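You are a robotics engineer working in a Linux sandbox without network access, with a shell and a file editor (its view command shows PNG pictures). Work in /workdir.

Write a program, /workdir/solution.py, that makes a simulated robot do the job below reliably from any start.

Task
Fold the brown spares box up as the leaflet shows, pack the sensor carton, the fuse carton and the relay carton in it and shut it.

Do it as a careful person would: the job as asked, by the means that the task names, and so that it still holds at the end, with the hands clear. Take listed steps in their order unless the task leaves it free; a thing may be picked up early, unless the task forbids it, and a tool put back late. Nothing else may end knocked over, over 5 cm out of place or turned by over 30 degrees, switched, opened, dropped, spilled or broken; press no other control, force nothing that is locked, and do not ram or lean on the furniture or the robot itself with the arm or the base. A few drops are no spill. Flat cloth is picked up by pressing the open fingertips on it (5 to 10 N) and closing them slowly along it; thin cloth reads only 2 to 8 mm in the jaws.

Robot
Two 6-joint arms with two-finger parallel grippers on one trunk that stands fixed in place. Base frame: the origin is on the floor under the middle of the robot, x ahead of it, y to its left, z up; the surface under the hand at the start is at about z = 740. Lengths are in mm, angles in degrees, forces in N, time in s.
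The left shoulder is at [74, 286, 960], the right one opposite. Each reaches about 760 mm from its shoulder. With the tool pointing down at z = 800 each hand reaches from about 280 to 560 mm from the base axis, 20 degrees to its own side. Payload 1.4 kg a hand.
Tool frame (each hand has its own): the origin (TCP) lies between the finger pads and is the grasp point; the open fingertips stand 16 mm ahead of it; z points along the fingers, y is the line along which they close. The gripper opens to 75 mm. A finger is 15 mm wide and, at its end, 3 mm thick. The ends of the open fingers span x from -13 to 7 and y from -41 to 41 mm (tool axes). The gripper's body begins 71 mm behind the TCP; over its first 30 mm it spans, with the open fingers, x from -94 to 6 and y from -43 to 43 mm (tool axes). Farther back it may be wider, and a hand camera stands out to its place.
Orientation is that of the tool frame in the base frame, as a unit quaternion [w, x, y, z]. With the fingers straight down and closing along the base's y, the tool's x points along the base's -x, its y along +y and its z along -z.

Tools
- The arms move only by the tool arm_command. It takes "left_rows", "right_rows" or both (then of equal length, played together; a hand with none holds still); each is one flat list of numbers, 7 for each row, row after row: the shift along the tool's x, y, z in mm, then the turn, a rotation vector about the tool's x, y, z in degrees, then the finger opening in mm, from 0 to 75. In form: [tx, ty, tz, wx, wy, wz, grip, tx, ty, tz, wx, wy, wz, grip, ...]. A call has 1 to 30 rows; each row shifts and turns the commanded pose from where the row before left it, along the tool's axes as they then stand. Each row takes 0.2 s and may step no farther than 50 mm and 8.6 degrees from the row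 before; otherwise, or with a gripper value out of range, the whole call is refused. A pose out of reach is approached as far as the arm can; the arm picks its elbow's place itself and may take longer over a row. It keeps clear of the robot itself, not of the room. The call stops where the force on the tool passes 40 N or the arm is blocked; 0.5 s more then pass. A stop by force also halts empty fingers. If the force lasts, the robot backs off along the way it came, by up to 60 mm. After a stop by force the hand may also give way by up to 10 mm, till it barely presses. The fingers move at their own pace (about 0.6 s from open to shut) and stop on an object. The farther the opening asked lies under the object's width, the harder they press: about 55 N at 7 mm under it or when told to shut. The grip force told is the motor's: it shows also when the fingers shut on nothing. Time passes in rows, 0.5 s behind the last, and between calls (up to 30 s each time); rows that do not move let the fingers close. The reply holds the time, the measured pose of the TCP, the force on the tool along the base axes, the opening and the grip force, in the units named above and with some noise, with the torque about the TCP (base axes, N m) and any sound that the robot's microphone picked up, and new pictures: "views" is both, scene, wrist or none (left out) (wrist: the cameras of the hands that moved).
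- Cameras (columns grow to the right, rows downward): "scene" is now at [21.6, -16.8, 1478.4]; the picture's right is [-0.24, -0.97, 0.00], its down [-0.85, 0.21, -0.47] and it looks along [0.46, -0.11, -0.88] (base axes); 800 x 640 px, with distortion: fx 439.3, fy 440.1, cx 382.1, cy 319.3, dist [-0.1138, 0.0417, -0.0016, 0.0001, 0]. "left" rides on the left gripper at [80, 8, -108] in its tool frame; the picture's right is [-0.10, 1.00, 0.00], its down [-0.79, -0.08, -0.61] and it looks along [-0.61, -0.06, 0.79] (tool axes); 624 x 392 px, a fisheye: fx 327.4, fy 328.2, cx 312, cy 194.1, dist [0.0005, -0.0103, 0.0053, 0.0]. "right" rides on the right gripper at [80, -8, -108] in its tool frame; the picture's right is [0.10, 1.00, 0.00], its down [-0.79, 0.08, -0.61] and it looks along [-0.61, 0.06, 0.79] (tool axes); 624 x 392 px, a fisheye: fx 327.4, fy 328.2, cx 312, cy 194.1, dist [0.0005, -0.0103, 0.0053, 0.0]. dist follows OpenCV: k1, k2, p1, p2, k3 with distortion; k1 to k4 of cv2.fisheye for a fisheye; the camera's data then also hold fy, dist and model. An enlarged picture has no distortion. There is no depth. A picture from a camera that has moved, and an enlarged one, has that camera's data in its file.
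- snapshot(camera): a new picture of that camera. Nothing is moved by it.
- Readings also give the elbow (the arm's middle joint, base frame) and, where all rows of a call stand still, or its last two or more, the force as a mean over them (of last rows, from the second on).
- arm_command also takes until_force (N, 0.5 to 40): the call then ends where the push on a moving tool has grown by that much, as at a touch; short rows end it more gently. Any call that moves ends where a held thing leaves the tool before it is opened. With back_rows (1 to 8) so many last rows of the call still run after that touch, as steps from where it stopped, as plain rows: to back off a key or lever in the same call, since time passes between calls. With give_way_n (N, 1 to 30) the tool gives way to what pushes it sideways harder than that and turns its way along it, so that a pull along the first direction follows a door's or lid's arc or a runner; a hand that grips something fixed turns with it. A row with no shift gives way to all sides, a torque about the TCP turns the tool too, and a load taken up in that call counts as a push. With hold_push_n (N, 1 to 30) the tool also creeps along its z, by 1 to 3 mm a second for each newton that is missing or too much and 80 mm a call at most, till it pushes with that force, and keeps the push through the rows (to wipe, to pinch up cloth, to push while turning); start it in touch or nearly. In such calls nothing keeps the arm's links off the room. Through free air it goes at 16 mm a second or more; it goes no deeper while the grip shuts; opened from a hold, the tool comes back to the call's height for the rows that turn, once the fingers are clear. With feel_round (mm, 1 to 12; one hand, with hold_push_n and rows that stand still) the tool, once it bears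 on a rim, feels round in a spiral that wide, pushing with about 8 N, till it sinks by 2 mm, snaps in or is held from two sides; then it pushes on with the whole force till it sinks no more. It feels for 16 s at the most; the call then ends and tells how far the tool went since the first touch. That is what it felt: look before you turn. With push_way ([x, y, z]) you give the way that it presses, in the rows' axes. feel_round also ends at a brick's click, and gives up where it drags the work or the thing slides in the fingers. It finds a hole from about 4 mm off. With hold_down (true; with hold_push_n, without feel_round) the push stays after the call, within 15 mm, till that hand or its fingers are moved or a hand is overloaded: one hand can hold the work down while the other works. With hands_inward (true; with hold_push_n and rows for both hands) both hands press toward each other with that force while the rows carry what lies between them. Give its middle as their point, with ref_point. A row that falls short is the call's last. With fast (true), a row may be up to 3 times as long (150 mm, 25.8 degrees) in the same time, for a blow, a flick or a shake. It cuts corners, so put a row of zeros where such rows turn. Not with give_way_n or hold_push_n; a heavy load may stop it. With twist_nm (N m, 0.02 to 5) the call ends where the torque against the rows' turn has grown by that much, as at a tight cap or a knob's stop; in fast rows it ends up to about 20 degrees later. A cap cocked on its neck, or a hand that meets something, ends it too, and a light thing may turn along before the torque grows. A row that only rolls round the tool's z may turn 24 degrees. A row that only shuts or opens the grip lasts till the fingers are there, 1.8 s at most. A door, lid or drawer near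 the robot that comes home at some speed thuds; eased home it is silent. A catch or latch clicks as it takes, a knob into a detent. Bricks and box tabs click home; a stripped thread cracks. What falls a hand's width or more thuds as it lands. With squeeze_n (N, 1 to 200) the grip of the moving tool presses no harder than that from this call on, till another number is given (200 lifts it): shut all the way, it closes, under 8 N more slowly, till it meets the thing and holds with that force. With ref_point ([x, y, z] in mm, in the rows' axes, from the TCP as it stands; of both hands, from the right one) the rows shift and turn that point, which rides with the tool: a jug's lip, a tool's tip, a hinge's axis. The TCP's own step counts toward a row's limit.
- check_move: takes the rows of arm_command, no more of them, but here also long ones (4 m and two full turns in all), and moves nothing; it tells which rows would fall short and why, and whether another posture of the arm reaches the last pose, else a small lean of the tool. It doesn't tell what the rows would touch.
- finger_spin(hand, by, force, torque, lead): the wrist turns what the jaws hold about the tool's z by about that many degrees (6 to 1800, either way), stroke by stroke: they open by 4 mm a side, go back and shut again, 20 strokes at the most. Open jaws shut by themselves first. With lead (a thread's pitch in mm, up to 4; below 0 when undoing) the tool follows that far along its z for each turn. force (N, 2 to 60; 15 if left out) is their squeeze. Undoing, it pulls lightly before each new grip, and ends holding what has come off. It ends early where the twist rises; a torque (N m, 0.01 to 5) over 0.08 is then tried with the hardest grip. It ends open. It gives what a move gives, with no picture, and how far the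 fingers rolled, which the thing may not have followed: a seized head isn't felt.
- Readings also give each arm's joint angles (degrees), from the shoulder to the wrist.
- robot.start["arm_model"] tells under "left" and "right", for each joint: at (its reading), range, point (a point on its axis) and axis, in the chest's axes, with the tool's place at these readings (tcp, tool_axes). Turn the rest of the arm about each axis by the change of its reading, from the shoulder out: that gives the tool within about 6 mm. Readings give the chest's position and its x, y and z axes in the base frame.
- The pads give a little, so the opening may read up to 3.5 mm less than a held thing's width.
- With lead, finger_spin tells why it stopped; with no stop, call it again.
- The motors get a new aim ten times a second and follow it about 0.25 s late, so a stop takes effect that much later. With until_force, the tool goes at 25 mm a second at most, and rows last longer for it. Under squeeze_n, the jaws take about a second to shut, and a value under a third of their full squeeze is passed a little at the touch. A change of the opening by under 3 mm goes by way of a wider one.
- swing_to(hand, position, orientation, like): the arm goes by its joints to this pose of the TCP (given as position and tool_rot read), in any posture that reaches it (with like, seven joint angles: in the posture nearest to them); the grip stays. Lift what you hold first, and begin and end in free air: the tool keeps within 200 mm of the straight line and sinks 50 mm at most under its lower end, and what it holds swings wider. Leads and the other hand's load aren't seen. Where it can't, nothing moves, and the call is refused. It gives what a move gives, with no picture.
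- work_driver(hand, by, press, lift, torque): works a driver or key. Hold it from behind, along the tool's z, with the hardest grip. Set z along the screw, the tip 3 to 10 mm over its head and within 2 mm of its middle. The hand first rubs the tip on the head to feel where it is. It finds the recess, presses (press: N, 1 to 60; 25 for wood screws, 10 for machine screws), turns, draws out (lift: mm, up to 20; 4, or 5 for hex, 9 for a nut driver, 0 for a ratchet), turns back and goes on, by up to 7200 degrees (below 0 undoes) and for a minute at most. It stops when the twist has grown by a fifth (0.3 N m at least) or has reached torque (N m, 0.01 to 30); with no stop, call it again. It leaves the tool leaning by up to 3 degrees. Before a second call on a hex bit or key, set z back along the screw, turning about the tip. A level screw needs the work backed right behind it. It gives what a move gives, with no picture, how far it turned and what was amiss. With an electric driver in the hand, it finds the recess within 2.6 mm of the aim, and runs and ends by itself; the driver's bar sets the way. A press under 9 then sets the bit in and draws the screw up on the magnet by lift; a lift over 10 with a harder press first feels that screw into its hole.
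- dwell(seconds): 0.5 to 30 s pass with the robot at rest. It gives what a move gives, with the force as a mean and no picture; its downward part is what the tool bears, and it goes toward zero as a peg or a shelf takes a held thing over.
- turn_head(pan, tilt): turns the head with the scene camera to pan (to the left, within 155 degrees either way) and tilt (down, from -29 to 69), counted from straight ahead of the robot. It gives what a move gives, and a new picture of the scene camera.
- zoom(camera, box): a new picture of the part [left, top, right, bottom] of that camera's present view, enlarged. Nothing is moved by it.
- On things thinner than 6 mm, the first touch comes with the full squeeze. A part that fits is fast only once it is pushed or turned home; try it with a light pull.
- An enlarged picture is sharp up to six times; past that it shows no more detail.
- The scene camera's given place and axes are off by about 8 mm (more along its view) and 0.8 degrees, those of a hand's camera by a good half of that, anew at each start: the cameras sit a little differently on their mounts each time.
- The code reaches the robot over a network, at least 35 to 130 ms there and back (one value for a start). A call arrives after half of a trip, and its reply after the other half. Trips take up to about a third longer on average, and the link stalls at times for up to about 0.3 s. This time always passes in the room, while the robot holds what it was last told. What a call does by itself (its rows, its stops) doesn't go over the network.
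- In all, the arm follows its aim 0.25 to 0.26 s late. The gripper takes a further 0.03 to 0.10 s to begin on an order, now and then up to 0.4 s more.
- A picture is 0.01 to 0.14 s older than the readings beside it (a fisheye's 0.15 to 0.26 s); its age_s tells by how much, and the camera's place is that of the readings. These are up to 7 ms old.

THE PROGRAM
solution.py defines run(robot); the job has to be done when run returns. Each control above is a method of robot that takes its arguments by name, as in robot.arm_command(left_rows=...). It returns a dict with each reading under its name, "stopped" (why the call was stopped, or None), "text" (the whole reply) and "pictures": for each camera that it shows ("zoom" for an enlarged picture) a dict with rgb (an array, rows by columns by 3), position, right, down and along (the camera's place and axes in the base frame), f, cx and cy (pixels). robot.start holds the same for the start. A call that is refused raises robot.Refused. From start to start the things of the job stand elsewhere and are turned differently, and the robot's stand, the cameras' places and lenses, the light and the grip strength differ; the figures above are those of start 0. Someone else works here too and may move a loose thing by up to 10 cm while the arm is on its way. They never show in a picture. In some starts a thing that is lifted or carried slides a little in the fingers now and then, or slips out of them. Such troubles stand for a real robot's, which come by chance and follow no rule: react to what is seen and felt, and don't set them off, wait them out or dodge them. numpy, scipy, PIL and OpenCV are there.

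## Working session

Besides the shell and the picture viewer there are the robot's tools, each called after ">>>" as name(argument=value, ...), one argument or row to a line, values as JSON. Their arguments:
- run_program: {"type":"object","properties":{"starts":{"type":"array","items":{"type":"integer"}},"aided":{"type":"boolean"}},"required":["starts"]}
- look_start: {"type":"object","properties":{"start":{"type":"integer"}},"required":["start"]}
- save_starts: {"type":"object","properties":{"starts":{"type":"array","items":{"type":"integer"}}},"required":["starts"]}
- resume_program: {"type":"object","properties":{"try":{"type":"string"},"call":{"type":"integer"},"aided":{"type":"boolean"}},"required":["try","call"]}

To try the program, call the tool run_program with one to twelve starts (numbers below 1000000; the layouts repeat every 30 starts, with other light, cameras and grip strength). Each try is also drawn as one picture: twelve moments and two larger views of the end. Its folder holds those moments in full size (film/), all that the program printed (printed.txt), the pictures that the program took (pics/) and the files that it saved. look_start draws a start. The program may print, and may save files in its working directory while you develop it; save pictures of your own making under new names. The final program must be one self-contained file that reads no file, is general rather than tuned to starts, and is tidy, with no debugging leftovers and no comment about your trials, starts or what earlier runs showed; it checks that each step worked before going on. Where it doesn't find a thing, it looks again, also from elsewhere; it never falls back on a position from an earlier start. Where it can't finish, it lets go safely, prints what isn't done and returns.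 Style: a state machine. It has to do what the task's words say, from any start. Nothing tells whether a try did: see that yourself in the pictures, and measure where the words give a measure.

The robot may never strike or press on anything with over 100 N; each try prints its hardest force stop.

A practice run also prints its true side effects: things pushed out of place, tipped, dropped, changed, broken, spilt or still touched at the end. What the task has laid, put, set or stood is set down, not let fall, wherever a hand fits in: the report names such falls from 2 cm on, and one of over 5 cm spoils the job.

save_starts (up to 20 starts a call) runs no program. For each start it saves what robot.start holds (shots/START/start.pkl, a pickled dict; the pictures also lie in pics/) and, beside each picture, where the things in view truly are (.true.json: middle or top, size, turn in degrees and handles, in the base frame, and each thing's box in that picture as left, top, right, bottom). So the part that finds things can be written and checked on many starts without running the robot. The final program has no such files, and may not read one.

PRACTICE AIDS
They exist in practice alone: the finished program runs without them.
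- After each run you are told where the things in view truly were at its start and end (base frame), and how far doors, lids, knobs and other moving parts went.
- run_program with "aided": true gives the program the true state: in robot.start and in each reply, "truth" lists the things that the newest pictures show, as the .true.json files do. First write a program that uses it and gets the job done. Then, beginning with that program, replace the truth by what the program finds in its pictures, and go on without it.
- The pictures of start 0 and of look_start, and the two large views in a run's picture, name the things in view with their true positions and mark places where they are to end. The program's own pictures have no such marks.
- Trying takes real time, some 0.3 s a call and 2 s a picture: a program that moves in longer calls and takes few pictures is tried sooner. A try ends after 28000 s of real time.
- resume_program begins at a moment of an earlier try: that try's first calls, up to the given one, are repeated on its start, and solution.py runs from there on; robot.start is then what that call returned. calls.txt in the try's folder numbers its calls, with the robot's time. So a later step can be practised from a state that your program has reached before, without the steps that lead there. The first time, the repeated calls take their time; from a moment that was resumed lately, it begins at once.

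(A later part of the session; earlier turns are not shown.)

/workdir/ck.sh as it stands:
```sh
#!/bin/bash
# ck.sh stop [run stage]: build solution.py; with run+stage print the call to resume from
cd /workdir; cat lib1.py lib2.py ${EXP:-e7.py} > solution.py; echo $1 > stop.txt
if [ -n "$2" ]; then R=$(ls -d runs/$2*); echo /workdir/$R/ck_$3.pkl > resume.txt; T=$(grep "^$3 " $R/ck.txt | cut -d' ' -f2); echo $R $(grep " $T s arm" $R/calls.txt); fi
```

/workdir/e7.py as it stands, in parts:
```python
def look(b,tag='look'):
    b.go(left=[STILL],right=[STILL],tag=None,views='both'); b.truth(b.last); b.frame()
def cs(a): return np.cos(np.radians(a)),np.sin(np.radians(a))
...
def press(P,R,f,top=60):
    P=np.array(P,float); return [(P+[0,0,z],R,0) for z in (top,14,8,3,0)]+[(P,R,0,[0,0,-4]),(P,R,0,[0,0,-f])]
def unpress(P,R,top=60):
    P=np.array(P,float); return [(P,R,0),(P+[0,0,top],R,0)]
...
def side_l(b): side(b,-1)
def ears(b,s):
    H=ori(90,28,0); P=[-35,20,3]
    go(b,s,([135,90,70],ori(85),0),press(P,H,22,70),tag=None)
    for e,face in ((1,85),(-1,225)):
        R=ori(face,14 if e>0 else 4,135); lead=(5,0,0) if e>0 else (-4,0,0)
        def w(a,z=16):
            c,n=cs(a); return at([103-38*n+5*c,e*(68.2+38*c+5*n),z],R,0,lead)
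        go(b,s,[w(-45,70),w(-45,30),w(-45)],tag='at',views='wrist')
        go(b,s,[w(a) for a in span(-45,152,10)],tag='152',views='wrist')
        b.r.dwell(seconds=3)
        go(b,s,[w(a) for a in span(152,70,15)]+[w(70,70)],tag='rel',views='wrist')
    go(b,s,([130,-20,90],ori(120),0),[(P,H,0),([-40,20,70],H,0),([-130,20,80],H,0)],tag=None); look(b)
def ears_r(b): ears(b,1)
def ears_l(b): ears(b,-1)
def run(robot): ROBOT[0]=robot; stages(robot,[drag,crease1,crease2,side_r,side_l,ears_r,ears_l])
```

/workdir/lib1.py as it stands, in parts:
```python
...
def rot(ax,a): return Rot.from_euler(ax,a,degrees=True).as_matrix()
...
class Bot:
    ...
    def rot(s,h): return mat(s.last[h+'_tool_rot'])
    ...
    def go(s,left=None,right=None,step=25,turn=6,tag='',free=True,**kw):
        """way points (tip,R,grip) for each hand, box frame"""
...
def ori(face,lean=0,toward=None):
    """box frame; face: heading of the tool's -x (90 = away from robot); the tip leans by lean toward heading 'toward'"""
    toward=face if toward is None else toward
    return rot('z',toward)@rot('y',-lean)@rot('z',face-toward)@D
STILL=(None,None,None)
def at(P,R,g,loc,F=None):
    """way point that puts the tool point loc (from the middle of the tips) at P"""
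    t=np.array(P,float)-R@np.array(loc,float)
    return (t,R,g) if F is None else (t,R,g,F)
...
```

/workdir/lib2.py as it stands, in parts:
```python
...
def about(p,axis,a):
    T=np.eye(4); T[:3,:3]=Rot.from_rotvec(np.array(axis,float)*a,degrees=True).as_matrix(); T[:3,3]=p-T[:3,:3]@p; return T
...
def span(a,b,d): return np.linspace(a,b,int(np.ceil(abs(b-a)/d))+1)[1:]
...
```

View /workdir/pics/a.png

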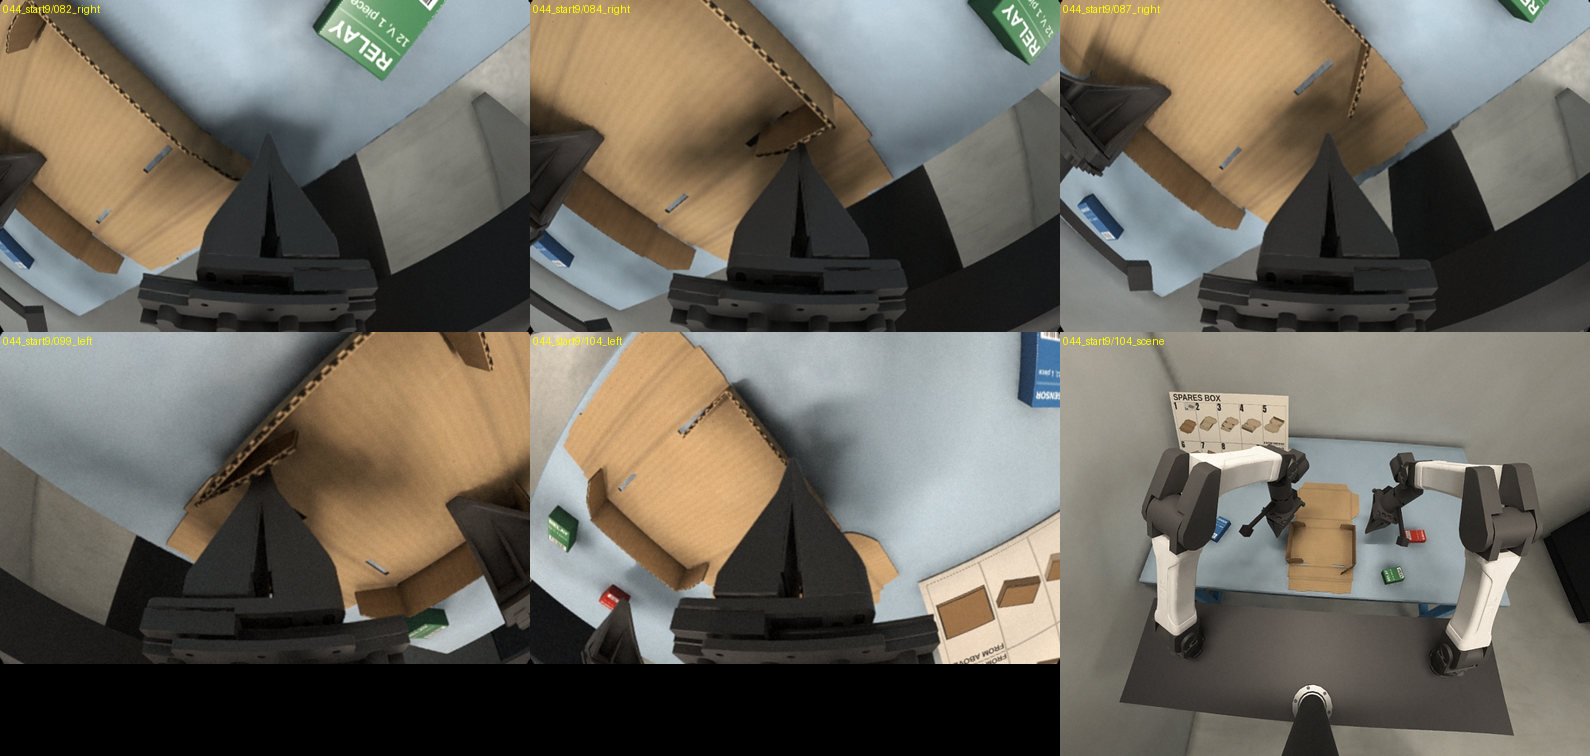

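```bash
cd /workdir
python3 - <<'E'
s=open('e7.py').read()
a=s.index('def ears('); z=s.index('def ears_r')
s=s[:a]+'''def ears(b,s):
    H=ori(90,28,0); P=[-35,20,3]
    go(b,s,([135,90,70],ori(85,14,135),0),press(P,H,22,70),tag=None)
    for e,face,top in ((1,85,138),(-1,225,124)):
        R=ori(face,14 if e>0 else 4,135); lead=(5,0,0) if e>0 else (-4,0,0)
        def w(a,z=None):
            c,n=cs(a); r=np.interp(a,[30,110],[40,30]); z=z or np.interp(a,[30,110],[12,21])
            return at([105-r*n+5*c,e*(68.2+r*c+5*n),z],R,0,lead)
        go(b,s,[w(-40,65),w(-40,30),w(-40)]+[w(a) for a in span(-40,top,9)]+[STILL]*8,tag='top',views='wrist')
        go(b,s,[w(a) for a in span(top,60,18)]+[w(60,65)],tag=None)
    go(b,s,([130,-20,90],ori(120),0),[(P,H,0),([-40,20,70],H,0),([-130,20,80],H,0)],tag=None); look(b)
def move(T,w):
    t,R,*r=w; return (T[:3,:3]@t+T[:3,3],T[:3,:3]@R,*r)
def crease_wall(b,e,top,s=1):
    R=rot('y',8)@ori(90,15+15*e); Q=np.array([104,-35*e,16.]); H=rot('x',6+10*e)@ori(0,15); P=[-35,98*e,3]
    go(b,s,[(Q+[0,0,60],R,40),(Q+[0,0,25],R,40),(Q,R,40),(Q,R,20),(Q,R,0),STILL],press(P,H,24,70),tag='grip',views='wrist')
    def w(a): return move(about(np.array([0,71.5*e,1.5]),[-e,0,0],a),(Q,R,0))
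    go(b,s,[w(a) for a in span(0,top,3)]+[STILL]*5,tag='tilt',views='both')
    go(b,s,None,unpress(P,H,20)+[([-120,120*e,90],ori(60,20,0),0)],tag=None)
    go(b,s,[w(a) for a in span(top,0,4)]+[(Q,R,30),STILL,(Q+[0,0,60],R,30)],tag=None); look(b)
def crease_f(b): crease_wall(b,-1,52)
def roll(b,s=1):
    H=ori(90,28,10); P=[-35,35,3]; R=ori(180,3,90); X=45
    def A(y,z,g,F=(0,0)): return at([X,y,z],R,g,(0,-g/2,0),[0,*F])
    def up(a,F=3):
        c,n=cs(a); r=np.interp(a,[25,90],[82,70]); d=np.interp(a,[25,90],[14,2]); return A(-71.5-r*c-d*n,1.5+r*n-d*c,0,(F,0))
    go(b,s,[A(-162,80,0),A(-162,22,0)],press(P,H,28,70),tag='at',views='wrist')
    go(b,s,[A(-156,22,0),up(25,0)]+[up(a) for a in span(25,90,4)],tag='up',views='wrist')
    def over(a):
        c,n=cs(a); y,z=-69.5+29*n-3*c,42+29*c+3*n; F=np.interp(a,[0,20,110,150],[3,10,10,6])
        g=np.interp(a,[0,60],[0,42]) if a<60 else y+np.interp(a,[90,130],[84,73])
        return A(y,z,g,(max(0,F*c),-F*n))
    go(b,s,[over(a) for a in span(0,90,6)],tag='90',views='both')
    go(b,s,[over(a) for a in span(90,150,5)],tag='150',views='both')
    go(b,s,[A(-73+g,17,g,(0,-4)) for g in span(22,8,3.1)]+[([X,-68,17],R,0)]*3,tag='shut',views='both')
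    go(b,s,[([X,-68,17],R,30)]*3+[([X,-68,70],R,30)],tag='open',views='wrist')
    go(b,s,None,unpress(P,H,70),tag=None); look(b)
'''+s[z:]
s=s.replace("ears_l])","ears_l,crease_f,roll])")
open('e7.py','w').write(s)
E
./ck.sh none 044 side_l; python3 dry.py 400 0 -90 | tail -6; python3 -c "
exec(open('/workdir/lib1.py').read()); print(ori(180))"
```

```text
runs/044_start9 56 130.0 s arm_command
   150 223.8;   ## t226.0 hands 21 table 30 xmin 280
   shut 226.0;   ## t227.8 hands 24 table 30 xmin 285
   open 227.8;   ## t229.8 hands 19 table 30 xmin 285
   ## t230.6 hands 19 table 121 xmin 285
   ## t231.4 hands 19 table 121 xmin 285

[[ 1. -0.  0.]
 [-0. -1.  0.]
 [ 0.  0. -1.]]
```

```bash
cd /workdir && cat lib1.py lib2.py e7.py ck.sh
```

```text
import numpy as np, json, pickle, time, cv2
from scipy.spatial.transform import Rotation as Rot
np.set_printoptions(precision=1,suppress=True,linewidth=200)
def quat(R):
    x,y,z,w=Rot.from_matrix(R).as_quat(); return [w,x,y,z]
def mat(q): return Rot.from_quat([q[1],q[2],q[3],q[0]]).as_matrix()
def rot(ax,a): return Rot.from_euler(ax,a,degrees=True).as_matrix()
def rotvec(R): return Rot.from_matrix(R).as_rotvec(degrees=True)
D=np.diag([-1.,1,-1])
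def down(yaw=0): return rot('z',yaw)@D
SH={'left':np.array([60.,300,960]),'right':np.array([60.,-300,960])}
def fk(h,q):
    """q: base yaw (about +z), three pitches, wrist swing, roll; degrees"""
    R=rot('z',q[0]); p=SH[h]+R@[20,0,0]
    R=R@rot('y',q[1]); p=p+R@[0,0,264]
    R=R@rot('y',q[2]-90); p=p+R@[245,0,60]
    R=R@rot('y',q[3]); p=p+R@[74,0,0]
    R=R@rot('z',q[4])@rot('x',q[5])@rot('y',90)
    return p+R@[44,0,166.3],R
def ik(h,p,R):
    w=p-R@[44,0,166.3]-SH[h]
    q0=np.degrees(np.arctan2(w[1],w[0]))
    pitch,q4,q5=Rot.from_matrix(rot('z',-q0)@R@rot('y',-90)).as_euler('YZX',degrees=True)
    if pitch<-90: pitch+=360
    r=np.hypot(w[0],w[1])-20-74*np.cos(np.radians(pitch)); z=w[2]+74*np.sin(np.radians(pitch))
    a,b,d=264,np.hypot(245,60),np.hypot(r,z)
    q1=np.degrees(np.arctan2(r,z)-np.arccos(np.clip((a*a+d*d-b*b)/(2*a*d),-1,1)))
    q2=180+np.degrees(np.arctan2(60,245)-np.arccos(np.clip((a*a+b*b-d*d)/(2*a*b),-1,1)))
    return np.array([q0,q1,q2,pitch+90-q1-q2,q4,q5])
BAND={'left':np.array([.45,1.0,.85,.9,.85,.85]),'right':np.array([.33,1.0,.85,.9,.85,.85])}
BIAS={'left':np.array([-.08,.14,.15,.08,.1,0]),'right':np.array([.05,.3,-.12,.33,0,0])}
KP=np.array([85,85,90,25,22,10])
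LO=np.array([-148,-88,2,-88,-88,-118]);HI=np.array([148,118,175,88,88,118])
def jac(h,q,ahead=0):
    p,R=fk(h,q); J=np.zeros((6,6))
    for j in range(6):
        p1,R1=fk(h,q+np.eye(6)[j]*.01); J[:3,j]=(p1-p+ahead*(R1-R)[:,2])/1000/np.radians(.01); J[3:,j]=rotvec(R1@R.T)/.01
    return J
class Bot:
    def __init__(s,robot):
        s.r=robot; s.last=robot.start; s.p={}; s.R={}; s.g={}; s.cp={}; s.cR={}; s.dir={}; s.log=[]; s.F={}; s.n=0
        for h in SH: s.sync(h); s.g[h]=s.last[h+'_grip_width'] if s.last[h+'_gripper_force']<5 else 0
        s.cam=robot.start['pictures'].get('scene'); s.Bc=np.array([0,0,0.]); s.BR=np.eye(3); s.ang={}
        if s.last.get('truth'): s.truth(s.last); s.frame()
    def sync(s,h):
        s.cp[h]=s.p[h]=s.pos(h); s.cR[h]=s.R[h]=s.rot(h); s.dir[h]=np.zeros(6); s.F[h]=np.zeros(3)
    def pos(s,h): return np.array(s.last[h+'_position'])
    def rot(s,h): return mat(s.last[h+'_tool_rot'])
    def tip(s,h): return s.pos(h)+16*s.rot(h)[:,2]
    def ctip(s,h): return s.p[h]+16*s.R[h][:,2]
    def inb(s,p): return s.BR.T@(p-s.Bc)
    def go(s,left=None,right=None,step=25,turn=6,tag='',free=True,**kw):
        """way points (tip,R,grip) for each hand, box frame"""
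        W={h:w for h,w in (('left',left),('right',right)) if w is not None}
        W={h:([w] if isinstance(w,tuple) else w) for h,w in W.items()}
        rows={h:[] for h in W}
        qp={h:ik(h,s.p[h],s.R[h]) for h in W}
        for i in range(max(len(w) for w in W.values())):
            n=1; T={}
            for h,w in W.items():
                t,R,g,*F=w[min(i,len(w)-1)]; F=s.BR@F[0] if F else (s.F[h] if t is None else np.zeros(3))
                R=s.R[h] if R is None else s.BR@R; g=s.g[h] if g is None else g
                t=s.ctip(h) if t is None else s.B(*t)
                rv=rotvec(s.R[h].T@R)
                n=max(n,int(np.ceil(np.linalg.norm(t-s.ctip(h))/step)),int(np.ceil(np.linalg.norm(rv)/turn)))
                T[h]=(s.ctip(h),t,s.R[h].copy(),rv,s.g[h],g,s.F[h],F); n=max(n,int(np.ceil(np.linalg.norm(F-s.F[h])/8)))
            for k in range(1,n+1):
                C={}
                for h,(t0,t,R0,rv,g0,g,F0,F) in T.items():
                    R=R0@Rot.from_rotvec(rv*k/n,degrees=True).as_matrix(); p=t0+(t-t0)*k/n-16*R[:,2]
                    q=ik(h,p,R); dq=q-qp[h]; qp[h]=q
                    if (q<LO).any() or (q>HI).any(): print('   LIMIT',h,q)
                    s.dir[h]=np.clip(s.dir[h]+dq/.12,-1,1)
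                    s.F[h]=F0+(F-F0)*k/n; e=np.degrees(jac(h,q,16)[:3].T@s.F[h]/KP) if s.F[h].any() else 0
                    C[h]=fk(h,q+e+BAND[h]*s.dir[h]-BIAS[h]); s.p[h]=p; s.R[h]=R; s.g[h]=g0+(g-g0)*k/n
                m=max(max(int(np.linalg.norm(C[h][0]-s.cp[h])/49.5),int(np.linalg.norm(rotvec(s.cR[h].T@C[h][1]))/8.5)) for h in C)+1
                for h,(p,R) in C.items():
                    rv=rotvec(s.cR[h].T@R)/m; d=(p-s.cp[h])/m
                    for _ in range(m):
                        rows[h].append([*(s.cR[h].T@d),*rv,min(75,max(0,s.g[h]))]); s.cp[h]=s.cp[h]+d; s.cR[h]=s.cR[h]@Rot.from_rotvec(rv,degrees=True).as_matrix()
        N=len(next(iter(rows.values())))
        for a in range(0,N,30):
            k=dict(kw)
            if a+30<N: k.pop('views',None)
            s.last=s.r.arm_command(**{h+'_rows':[float(x) for r in rows[h][a:a+30] for x in r] for h in rows},**k); s.n+=1
            s.extra()
            if s.last['stopped']:
                for h in rows: s.sync(h)
                break
        s.log.append({h:(ik(h,s.cp[h],s.cR[h]),ik(h,s.pos(h),s.rot(h)),s.dir[h].copy(),tag,s.last[h+'_force']+s.last[h+'_torque']) for h in rows})
        s.show(tag,rows)
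        return s.last
    def extra(s):
        for l in s.last['text'].split('\n'):
            if not l.startswith(('t:','left_','right_','chest','head','stops so','left joints','right joints')): print('   !',l[:300])
    def show(s,tag,hs=('left','right')):
        if tag is None: return
        for h in hs:
            print(f"{s.n} {tag:6s} t{s.last['t']} {h[0]} tip",s.inb(s.tip(h)),'err',s.BR.T@(s.tip(h)-s.ctip(h)),'F',s.BR.T@np.array(s.last[h+'_force']),'g',s.last[h+'_grip_width'])
        if s.last.get('truth') and s.last.get('pictures'): s.truth(s.last)
    def truth(s,r):
        o=[]
        for t in r['truth']:
            n=t['name'].replace('brown spares box','').strip()
            if n=='': s.box=t; o.append(f"box {t['centre']} {t['yaw']} tilt {t['tilt']}")
            elif 'now' in t: k=''.join(w[0] for w in n.split()).upper(); s.ang[k]=t['now']; o+=[k+f"={t['now']:.0f}"]*(abs(t['now'])>1)
        o=' '.join(sorted(o)).replace('.0','')
        if o!=getattr(s,'lo',''): print('      ',o)
        s.lo=o
    def frame(s):
        s.Bc=np.array([*s.box['centre'][:2],740.]); s.BR=rot('z',s.box['yaw'])
    def B(s,x,y,z): return s.Bc+s.BR@np.array([x,y,z],float)
    def zoom(s,P=(0,0,0),half=90):
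        c=s.cam; d=s.B(*P)-c['position']; x=d@c['right']/(d@c['along']); y=d@c['down']/(d@c['along']); r2=x*x+y*y; k=1+c['dist'][0]*r2+c['dist'][1]*r2*r2
        u=c['cx']+c['f']*x*k; v=c['cy']+c['fy']*y*k
        r=s.r.zoom(camera='scene',box=[int(max(0,u-half*1.25)),int(max(0,v-half)),int(min(800,u+half*1.25)),int(min(640,v+half))]); s.n+=1
        if r.get('truth'): s.truth(r)
        return r
def ori(face,lean=0,toward=None):
    """box frame; face: heading of the tool's -x (90 = away from robot); the tip leans by lean toward heading 'toward'"""
    toward=face if toward is None else toward
    return rot('z',toward)@rot('y',-lean)@rot('z',face-toward)@D
STILL=(None,None,None)
def at(P,R,g,loc,F=None):
    """way point that puts the tool point loc (from the middle of the tips) at P"""
    t=np.array(P,float)-R@np.array(loc,float)
    return (t,R,g) if F is None else (t,R,g,F)
def tilt(face,ax,ay):
    """tip leans by ay toward +y, then by ax toward +x, all before the turn from face 180"""
    return rot('z',face-180)@rot('y',-ax)@rot('x',ay)@ori(180)
def project(c,P):
    d=np.asarray(P,float)-c['position']; X,Y,Z=d@c['right'],d@c['down'],d@c['along']
    m=c.get('model'); k=c.get('dist')
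    if m=='fisheye':
        r=np.hypot(X,Y)+1e-9; t=np.arctan2(r,Z); t2=t*t; s=t*(1+t2*(k[0]+t2*(k[1]+t2*(k[2]+t2*k[3]))))/r; x,y=X*s,Y*s
    else:
        x,y=X/Z,Y/Z
        if m:
            r2=x*x+y*y; s=1+r2*(k[0]+r2*(k[1]+r2*k[4])); x,y=x*s+2*k[2]*x*y+k[3]*(r2+2*x*x),y*s+k[2]*(r2+2*y*y)+2*k[3]*x*y
    return np.stack([c['cx']+c['f']*x,c['cy']+c.get('fy',c['f'])*y],-1)
def tipzoom(b,h,y,half=32):
    s=1 if h=='left' else -1
    c=dict(position=np.array([80,8*s,-108]),right=np.array([-.1*s,1,0]),down=np.array([-.79,-.08*s,-.61]),along=np.array([-.61,-.06*s,.79]),f=327,cx=312,cy=194,model='fisheye',dist=[0,0,0,0])
    u,v=project(c,[5,y,14]); r=b.r.zoom(camera=h,box=[int(u-half*1.6),int(v-half),int(u+half*1.6),int(v+half)]); b.n+=1
    if r.get('truth'): b.truth(r)
def mirror(pts): return [(-x,y) for x,y in pts[::-1]]
def sym(pts): return pts+mirror(pts)
PANELS={'F':(None,(0,0),0,sym([(101.5,-71.5),(101.5,71.5)])),
 'FW':('F',(0,-71.5),270,sym([(102.5,-109.7),(102.5,-71.5)])),
 'WT':('FW',(0,-109.7),270,sym([(98.5,-116.4),(98.5,-109.7)])),
 'IW':('WT',(0,-116.4),270,sym([(96,-152.5),(98.5,-116.4)])),
 'BW':('F',(0,71.5),90,sym([(101,71.5),(101,109.8)])),
 'L':('BW',(0,109.8),90,sym([(97,109.8),(97,242.7)])),
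 'LF':('L',(0,242.7),90,sym([(91.5,242.7),(80,273)]))}
for _n,_s in (('R',1),('L',-1)):
    _m=(lambda p:p) if _s>0 else mirror
    PANELS[_n+'S']=('F',(101.5*_s,0),90-90*_s,_m([(101.5,-68.2),(139.8,-68.2),(139.8,68.2),(101.5,68.2)]))
    PANELS[_n+'FE']=(_n+'S',(0,-68.2),270,_m([(104.5,-116.5),(128.5,-116.5),(138.5,-96.5),(138.5,-68.2),(104.5,-68.2)]))
    PANELS[_n+'BE']=(_n+'S',(0,68.2),90,_m([(104.5,68.2),(138.5,68.2),(138.5,94),(128.5,114),(104.5,114)]))
    PANELS[_n+'LW']=('L',(97*_s,0),90-90*_s,_m([(97,116),(108,120),(119,132),(127,148),(127,224),(97,236)]))
def head(a): return np.array([np.cos(np.radians(a)),np.sin(np.radians(a)),0])
def about(p,axis,a):
    T=np.eye(4); T[:3,:3]=Rot.from_rotvec(np.array(axis,float)*a,degrees=True).as_matrix(); T[:3,3]=p-T[:3,:3]@p; return T
def shift(*p):
    T=np.eye(4); T[:3,3]=p; return T
def panel(n,ang):
    par,piv,out,_=PANELS[n]
    return np.eye(4) if par is None else panel(par,ang)@about(np.array([*piv,1.5]),head(out-90),ang.get(n,0))
def pinch(T,x,y,heading,up,g=0,F=None,back=0):
    """tips at (x,y) of a panel, tool z along heading in its plane, tool y along up*normal"""
    z=head(heading); yy=np.array([0,0,up*1.]); R=T[:3,:3]@np.stack([np.cross(yy,z),yy,z],1)
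    t=(T@[x,y,1.5,1])[:3]-back*R[:,2]
    return (t,R,g) if F is None else (t,R,g,F)
def span(a,b,d): return np.linspace(a,b,int(np.ceil(abs(b-a)/d))+1)[1:]
HAND={1:'right',-1:'left'}; NM={1:'R',-1:'L'}
def mir(s,w):
    """a way point of the right hand, mirrored for the left when s<0"""
    if isinstance(w,list): return [mir(s,x) for x in w]
    if s>0: return w
    M=np.diag([-1.,1,1]); t,R,g,*F=w
    return (None if t is None else M@t,None if R is None else M@R@np.diag([1.,-1,1]),g,*[M@f for f in F])
def go(b,s,a=None,o=None,**kw):
    return b.go(**{HAND[k*s]:mir(s,w) for k,w in ((1,a),(-1,o)) if w is not None},**kw)
def stages(robot,L):
    b=Bot(robot); i0=0; stop=open('/workdir/stop.txt').read().split()
    if robot.start.get('t',1)>0:
        f=open('/workdir/resume.txt').read().strip(); b.__dict__.update(pickle.load(open(f,'rb'))); i0=[s.__name__ for s in L].index(f.split('ck_')[1][:-4])+1
    for st in L[i0:]:
        print('==',st.__name__); st(b); b.go(left=[STILL],tag=None)
        pickle.dump({k:v for k,v in b.__dict__.items() if k not in('r','last','log')},open(f'ck_{st.__name__}.pkl','wb')); open('ck.txt','a').write(f"{st.__name__} {b.last['t']}\n")
        if st.__name__ in stop: break
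def look(b,tag='look'):
    b.go(left=[STILL],right=[STILL],tag=None,views='both'); b.truth(b.last); b.frame()
def cs(a): return np.cos(np.radians(a)),np.sin(np.radians(a))
def need(ok,why):
    if not ok and 'Fake' not in str(type(ROBOT[0])): raise RuntimeError(why)
ROBOT=[None]
def drag(b):
    for k in range(6):
        look(b); c,R0=b.Bc,b.BR; b.Bc,b.BR=np.array([400,0,740.]),rot('z',-90)
        turn=-rotvec(b.BR.T@R0)[2]; C0=b.inb(c+R0@[0,45,3]); C1=np.array([0,45,3.])
        if abs(turn)<4 and np.linalg.norm(C1-C0)<12: break
        turn/=np.ceil(abs(turn)/70+1e-6); n=int(max(np.linalg.norm(C1-C0)/12,abs(turn)/5))+2
        P={HAND[s]:[C0+(C1-C0)*u+s*88*head(turn*(u-.5)) for u in np.linspace(0,1,n+1)] for s in (1,-1)}; R={HAND[s]:ori(90,15,90+40*s) for s in (1,-1)}
        b.go(**{h:[(P[h][0]+[0,0,z],R[h],0) for z in (70,15,0)]+[(P[h][0],R[h],0,[0,0,-10])] for h in P},tag=None)
        off={h:b.inb(b.tip(h))-P[h][0] for h in P}
        b.go(**{h:[(q,R[h],0,5*(q-p)/(np.linalg.norm(q-p)+.2)-[0,0,10]) for p,q in zip(P[h],P[h][1:])] for h in P},tag=None)
        for _ in range(3):
            e={h:(P[h][-1]+off[h]-b.inb(b.tip(h)))*[1,1,0] for h in P}; print('   e',*e.values())
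            if max(map(np.linalg.norm,e.values()))<4: break
            b.go(**{h:[(None,None,None,b.BR.T@b.F[h]+.4*e[h]),STILL] for h in P},tag=None)
        b.go(**{HAND[s]:[(None,None,None,[0,0,-10]),(None,None,None,[0,0,0]),(P[HAND[s]][-1]+[0,0,30],None,0),([150*s,30,70],None,0)] for s in (1,-1)},tag=None)
    b.frame()
def crease1(b,s=-1):
  for g,lean,N in ((70,6,15),(0,12,17),(70,8,13),(0,16,17)):
    H=ori(90,30,0); X=139.8; Y=35; P=[-120,Y,3]; R=rot('y',lean)@rot('x',2)@ori(90); h=HAND[s]
    def A(P,F=None): return at(P,R,g,(0,-g/2,0),F)
    def w(a,N=N,r=237):
        c,n=cs(a); T=min(a*.2,2); return A([r*c-101.5,Y,r*n],[-N*c-T*n,0,-N*n+T*c])
    go(b,s,[A([X+10,Y,z]) for z in (40,15,8,3,0)]+[A([X+9,Y,0],[0,0,-6]),A([X+4,Y,0],[-2,0,-6]),A([X,Y,0],[-3,0,-6]),A([X-3,Y,0],[-8,0,-6]),A([X-4,Y,0],[-12,0,-6]),A([X-4,Y,0],[-N,0,-6])],[([-120,Y,40],H,0),([-120,Y,15],H,0),(P,H,0),(P,H,0,[0,0,-26]),(P,H,0,[5,0,-26])],tag=None)
    go(b,s,[A([X-4,Y,0],[-N,0,-f]) for f in (5,4,3,2,1,0)]+[w(a) for a in [*span(0,3,.5),*span(3,17,.8)]],tag='a17',views='wrist')
    if b.box['tilt']>5: go(b,s,[w(a) for a in span(17,40,1)],tag='a40',views='wrist')
    ok=b.box['tilt']>5
    if ok: go(b,s,[w(a) for a in span(40,4,2)]+[w(3,6),w(3,0,250)],[STILL]*19+[(P,H,0),([-120,Y,30],H,0)],tag=None)
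    go(b,s,A([X,Y,50]),[([-120,Y,20],H,0),([-150,Y,50],H,0)],tag=None); look(b)
    if ok: break
def crease2(b,s=1):
    H=ori(90,30,0); Y=35; R=ori(90,35,180); P=[-120,Y,3]
    go(b,s,[([152,Y,30],R,0),([152,Y,10],R,0),([152,Y,0],R,0),([152,Y,0],R,0,[0,0,-4])],[([-120,Y,30],H,0),([-120,Y,12],H,0),(P,H,0),(P,H,0,[0,0,-20])],tag=None)
    def w(a,r):
        c,n=cs(a); return ([r*c-101.5,Y,r*n],R,0)
    go(b,s,[([x,Y,0],R,0,[0,0,-4]) for x in span(152,124,5)]+[w(a,226) for a in [0,*span(0,6,1),*span(6,40,2.5)]],tag='up',views='wrist')
    go(b,s,[w(40,226)]*4+[w(a,226) for a in span(40,3,4)]+[([150,Y,8],R,0),([155,Y,40],R,0)],[STILL]*14+[(P,H,0),([-130,Y,40],H,0)],tag=None); look(b); need(b.ang.get('LS',0)>4,'LS')
def press(P,R,f,top=60):
    P=np.array(P,float); return [(P+[0,0,z],R,0) for z in (top,14,8,3,0)]+[(P,R,0,[0,0,-4]),(P,R,0,[0,0,-f])]
def unpress(P,R,top=60):
    P=np.array(P,float); return [(P,R,0),(P+[0,0,top],R,0)]
def side(b,s):
    Y=10; R=ori(90,33,180); H=ori(90,28,0); P=[-15,10,3]
    def w(a,r,N,T):
        c,n=cs(a); return ([101.5+r*c+3*n,Y,max(0,1.5+r*n-3*c)],R,0,[-N*c-T*n,0,-N*n+T*c])
    go(b,s,press([152,Y,0],R,4,40),press(P,H,25,50),tag=None)
    go(b,s,[([x,Y,0],R,0,[0,0,-3]) for x in span(152,137,5)]+[([137,Y,0],R,0,[-f,0,-3]) for f in (2,4,6,8)]+[w(a,np.interp(a,[4,70],[35,29]),np.interp(a,[20,70],[8,0]),np.interp(a,[4,25],[0,6])) for a in span(0,70,4)],tag='70',views='wrist')
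    go(b,s,[w(a,28,0,np.interp(a,[90,150],[7,14])) for a in span(70,150,6)],tag='150',views='wrist')
    b.r.dwell(seconds=5); go(b,s,[STILL],tag='held',views='wrist')
    go(b,s,[w(a,28,0,np.interp(a,[90,150],[0,8])) for a in span(150,70,14)]+[([130,Y,70],R,0)],tag='rel',views='wrist')
    go(b,s,None,unpress(P,H,70),tag=None); look(b); need(b.ang.get(NM[s]+'S',0)>60,'side')
def side_r(b): side(b,1)
def side_l(b): side(b,-1)
def ears(b,s):
    H=ori(90,28,0); P=[-35,20,3]
    go(b,s,([135,90,70],ori(85,14,135),0),press(P,H,22,70),tag=None)
    for e,face,top in ((1,85,138),(-1,225,124)):
        R=ori(face,14 if e>0 else 4,135); lead=(5,0,0) if e>0 else (-4,0,0)
        def w(a,z=None):
            c,n=cs(a); r=np.interp(a,[30,110],[40,30]); z=z or np.interp(a,[30,110],[12,21])
            return at([105-r*n+5*c,e*(68.2+r*c+5*n),z],R,0,lead)
        go(b,s,[w(-40,65),w(-40,30),w(-40)]+[w(a) for a in span(-40,top,9)]+[STILL]*8,tag='top',views='wrist')
        go(b,s,[w(a) for a in span(top,60,18)]+[w(60,65)],tag=None)
    go(b,s,([130,-20,90],ori(120),0),[(P,H,0),([-40,20,70],H,0),([-130,20,80],H,0)],tag=None); look(b)
def move(T,w):
    t,R,*r=w; return (T[:3,:3]@t+T[:3,3],T[:3,:3]@R,*r)
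def crease_wall(b,e,top,s=1):
    R=rot('y',8)@ori(90,15+15*e); Q=np.array([104,-35*e,16.]); H=rot('x',6+10*e)@ori(0,15); P=[-35,98*e,3]
    go(b,s,[(Q+[0,0,60],R,40),(Q+[0,0,25],R,40),(Q,R,40),(Q,R,20),(Q,R,0),STILL],press(P,H,24,70),tag='grip',views='wrist')
    def w(a): return move(about(np.array([0,71.5*e,1.5]),[-e,0,0],a),(Q,R,0))
    go(b,s,[w(a) for a in span(0,top,3)]+[STILL]*5,tag='tilt',views='both')
    go(b,s,None,unpress(P,H,20)+[([-120,120*e,90],ori(60,20,0),0)],tag=None)
    go(b,s,[w(a) for a in span(top,0,4)]+[(Q,R,30),STILL,(Q+[0,0,60],R,30)],tag=None); look(b)
def crease_f(b): crease_wall(b,-1,52)
def roll(b,s=1):
    H=ori(90,28,10); P=[-35,35,3]; R=ori(180,3,90); X=45
    def A(y,z,g,F=(0,0)): return at([X,y,z],R,g,(0,-g/2,0),[0,*F])
    def up(a,F=3):
        c,n=cs(a); r=np.interp(a,[25,90],[82,70]); d=np.interp(a,[25,90],[14,2]); return A(-71.5-r*c-d*n,1.5+r*n-d*c,0,(F,0))
    go(b,s,[A(-162,80,0),A(-162,22,0)],press(P,H,28,70),tag='at',views='wrist')
    go(b,s,[A(-156,22,0),up(25,0)]+[up(a) for a in span(25,90,4)],tag='up',views='wrist')
    def over(a):
        c,n=cs(a); y,z=-69.5+29*n-3*c,42+29*c+3*n; F=np.interp(a,[0,20,110,150],[3,10,10,6])
        g=np.interp(a,[0,60],[0,42]) if a<60 else y+np.interp(a,[90,130],[84,73])
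        return A(y,z,g,(max(0,F*c),-F*n))
    go(b,s,[over(a) for a in span(0,90,6)],tag='90',views='both')
    go(b,s,[over(a) for a in span(90,150,5)],tag='150',views='both')
    go(b,s,[A(-73+g,17,g,(0,-4)) for g in span(22,8,3.1)]+[([X,-68,17],R,0)]*3,tag='shut',views='both')
    go(b,s,[([X,-68,17],R,30)]*3+[([X,-68,70],R,30)],tag='open',views='wrist')
    go(b,s,None,unpress(P,H,70),tag=None); look(b)
def ears_r(b): ears(b,1)
def ears_l(b): ears(b,-1)
def run(robot): ROBOT[0]=robot; stages(robot,[drag,crease1,crease2,side_r,side_l,ears_r,ears_l,crease_f,roll])
#!/bin/bash
# ck.sh stop [run stage]: build solution.py; with run+stage print the call to resume from
cd /workdir; cat lib1.py lib2.py ${EXP:-e7.py} > solution.py; echo $1 > stop.txt
if [ -n "$2" ]; then R=$(ls -d runs/$2*); echo /workdir/$R/ck_$3.pkl > resume.txt; T=$(grep "^$3 " $R/ck.txt | cut -d' ' -f2); echo $R $(grep " $T s arm" $R/calls.txt); fi
```

```bash
cd /workdir && python3 dry.py 400 0 -90 2>&1 | tail -40
```

```text
       box [400, 0, 741] -90 tilt 0
== drag
== crease1
   a17 13.8;   a17 26.6;   a17 39.4;   a17 52.2;== crease2
   up 63.8;== side_r
   70 78.8;   150 82.2;   held 88.0;   rel 90.4;== side_l
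   70 103.2;   150 106.6;   held 112.4;   rel 114.8;== ears_r
   top 129.8;   top 143.8;== ears_l
   top 164.4;   top 178.4;== crease_f
   grip 192.4;   tilt 197.6;== roll
   at 212.8;   up 217.2;   90 220.8;   ## t223.8 hands 24 table 30 xmin 284
   150 223.8;   ## t226.0 hands 21 table 30 xmin 280
   shut 226.0;   ## t227.8 hands 24 table 30 xmin 285
   open 227.8;   ## t229.8 hands 19 table 30 xmin 285
   ## t230.6 hands 19 table 121 xmin 285
   ## t231.4 hands 19 table 121 xmin 285
```

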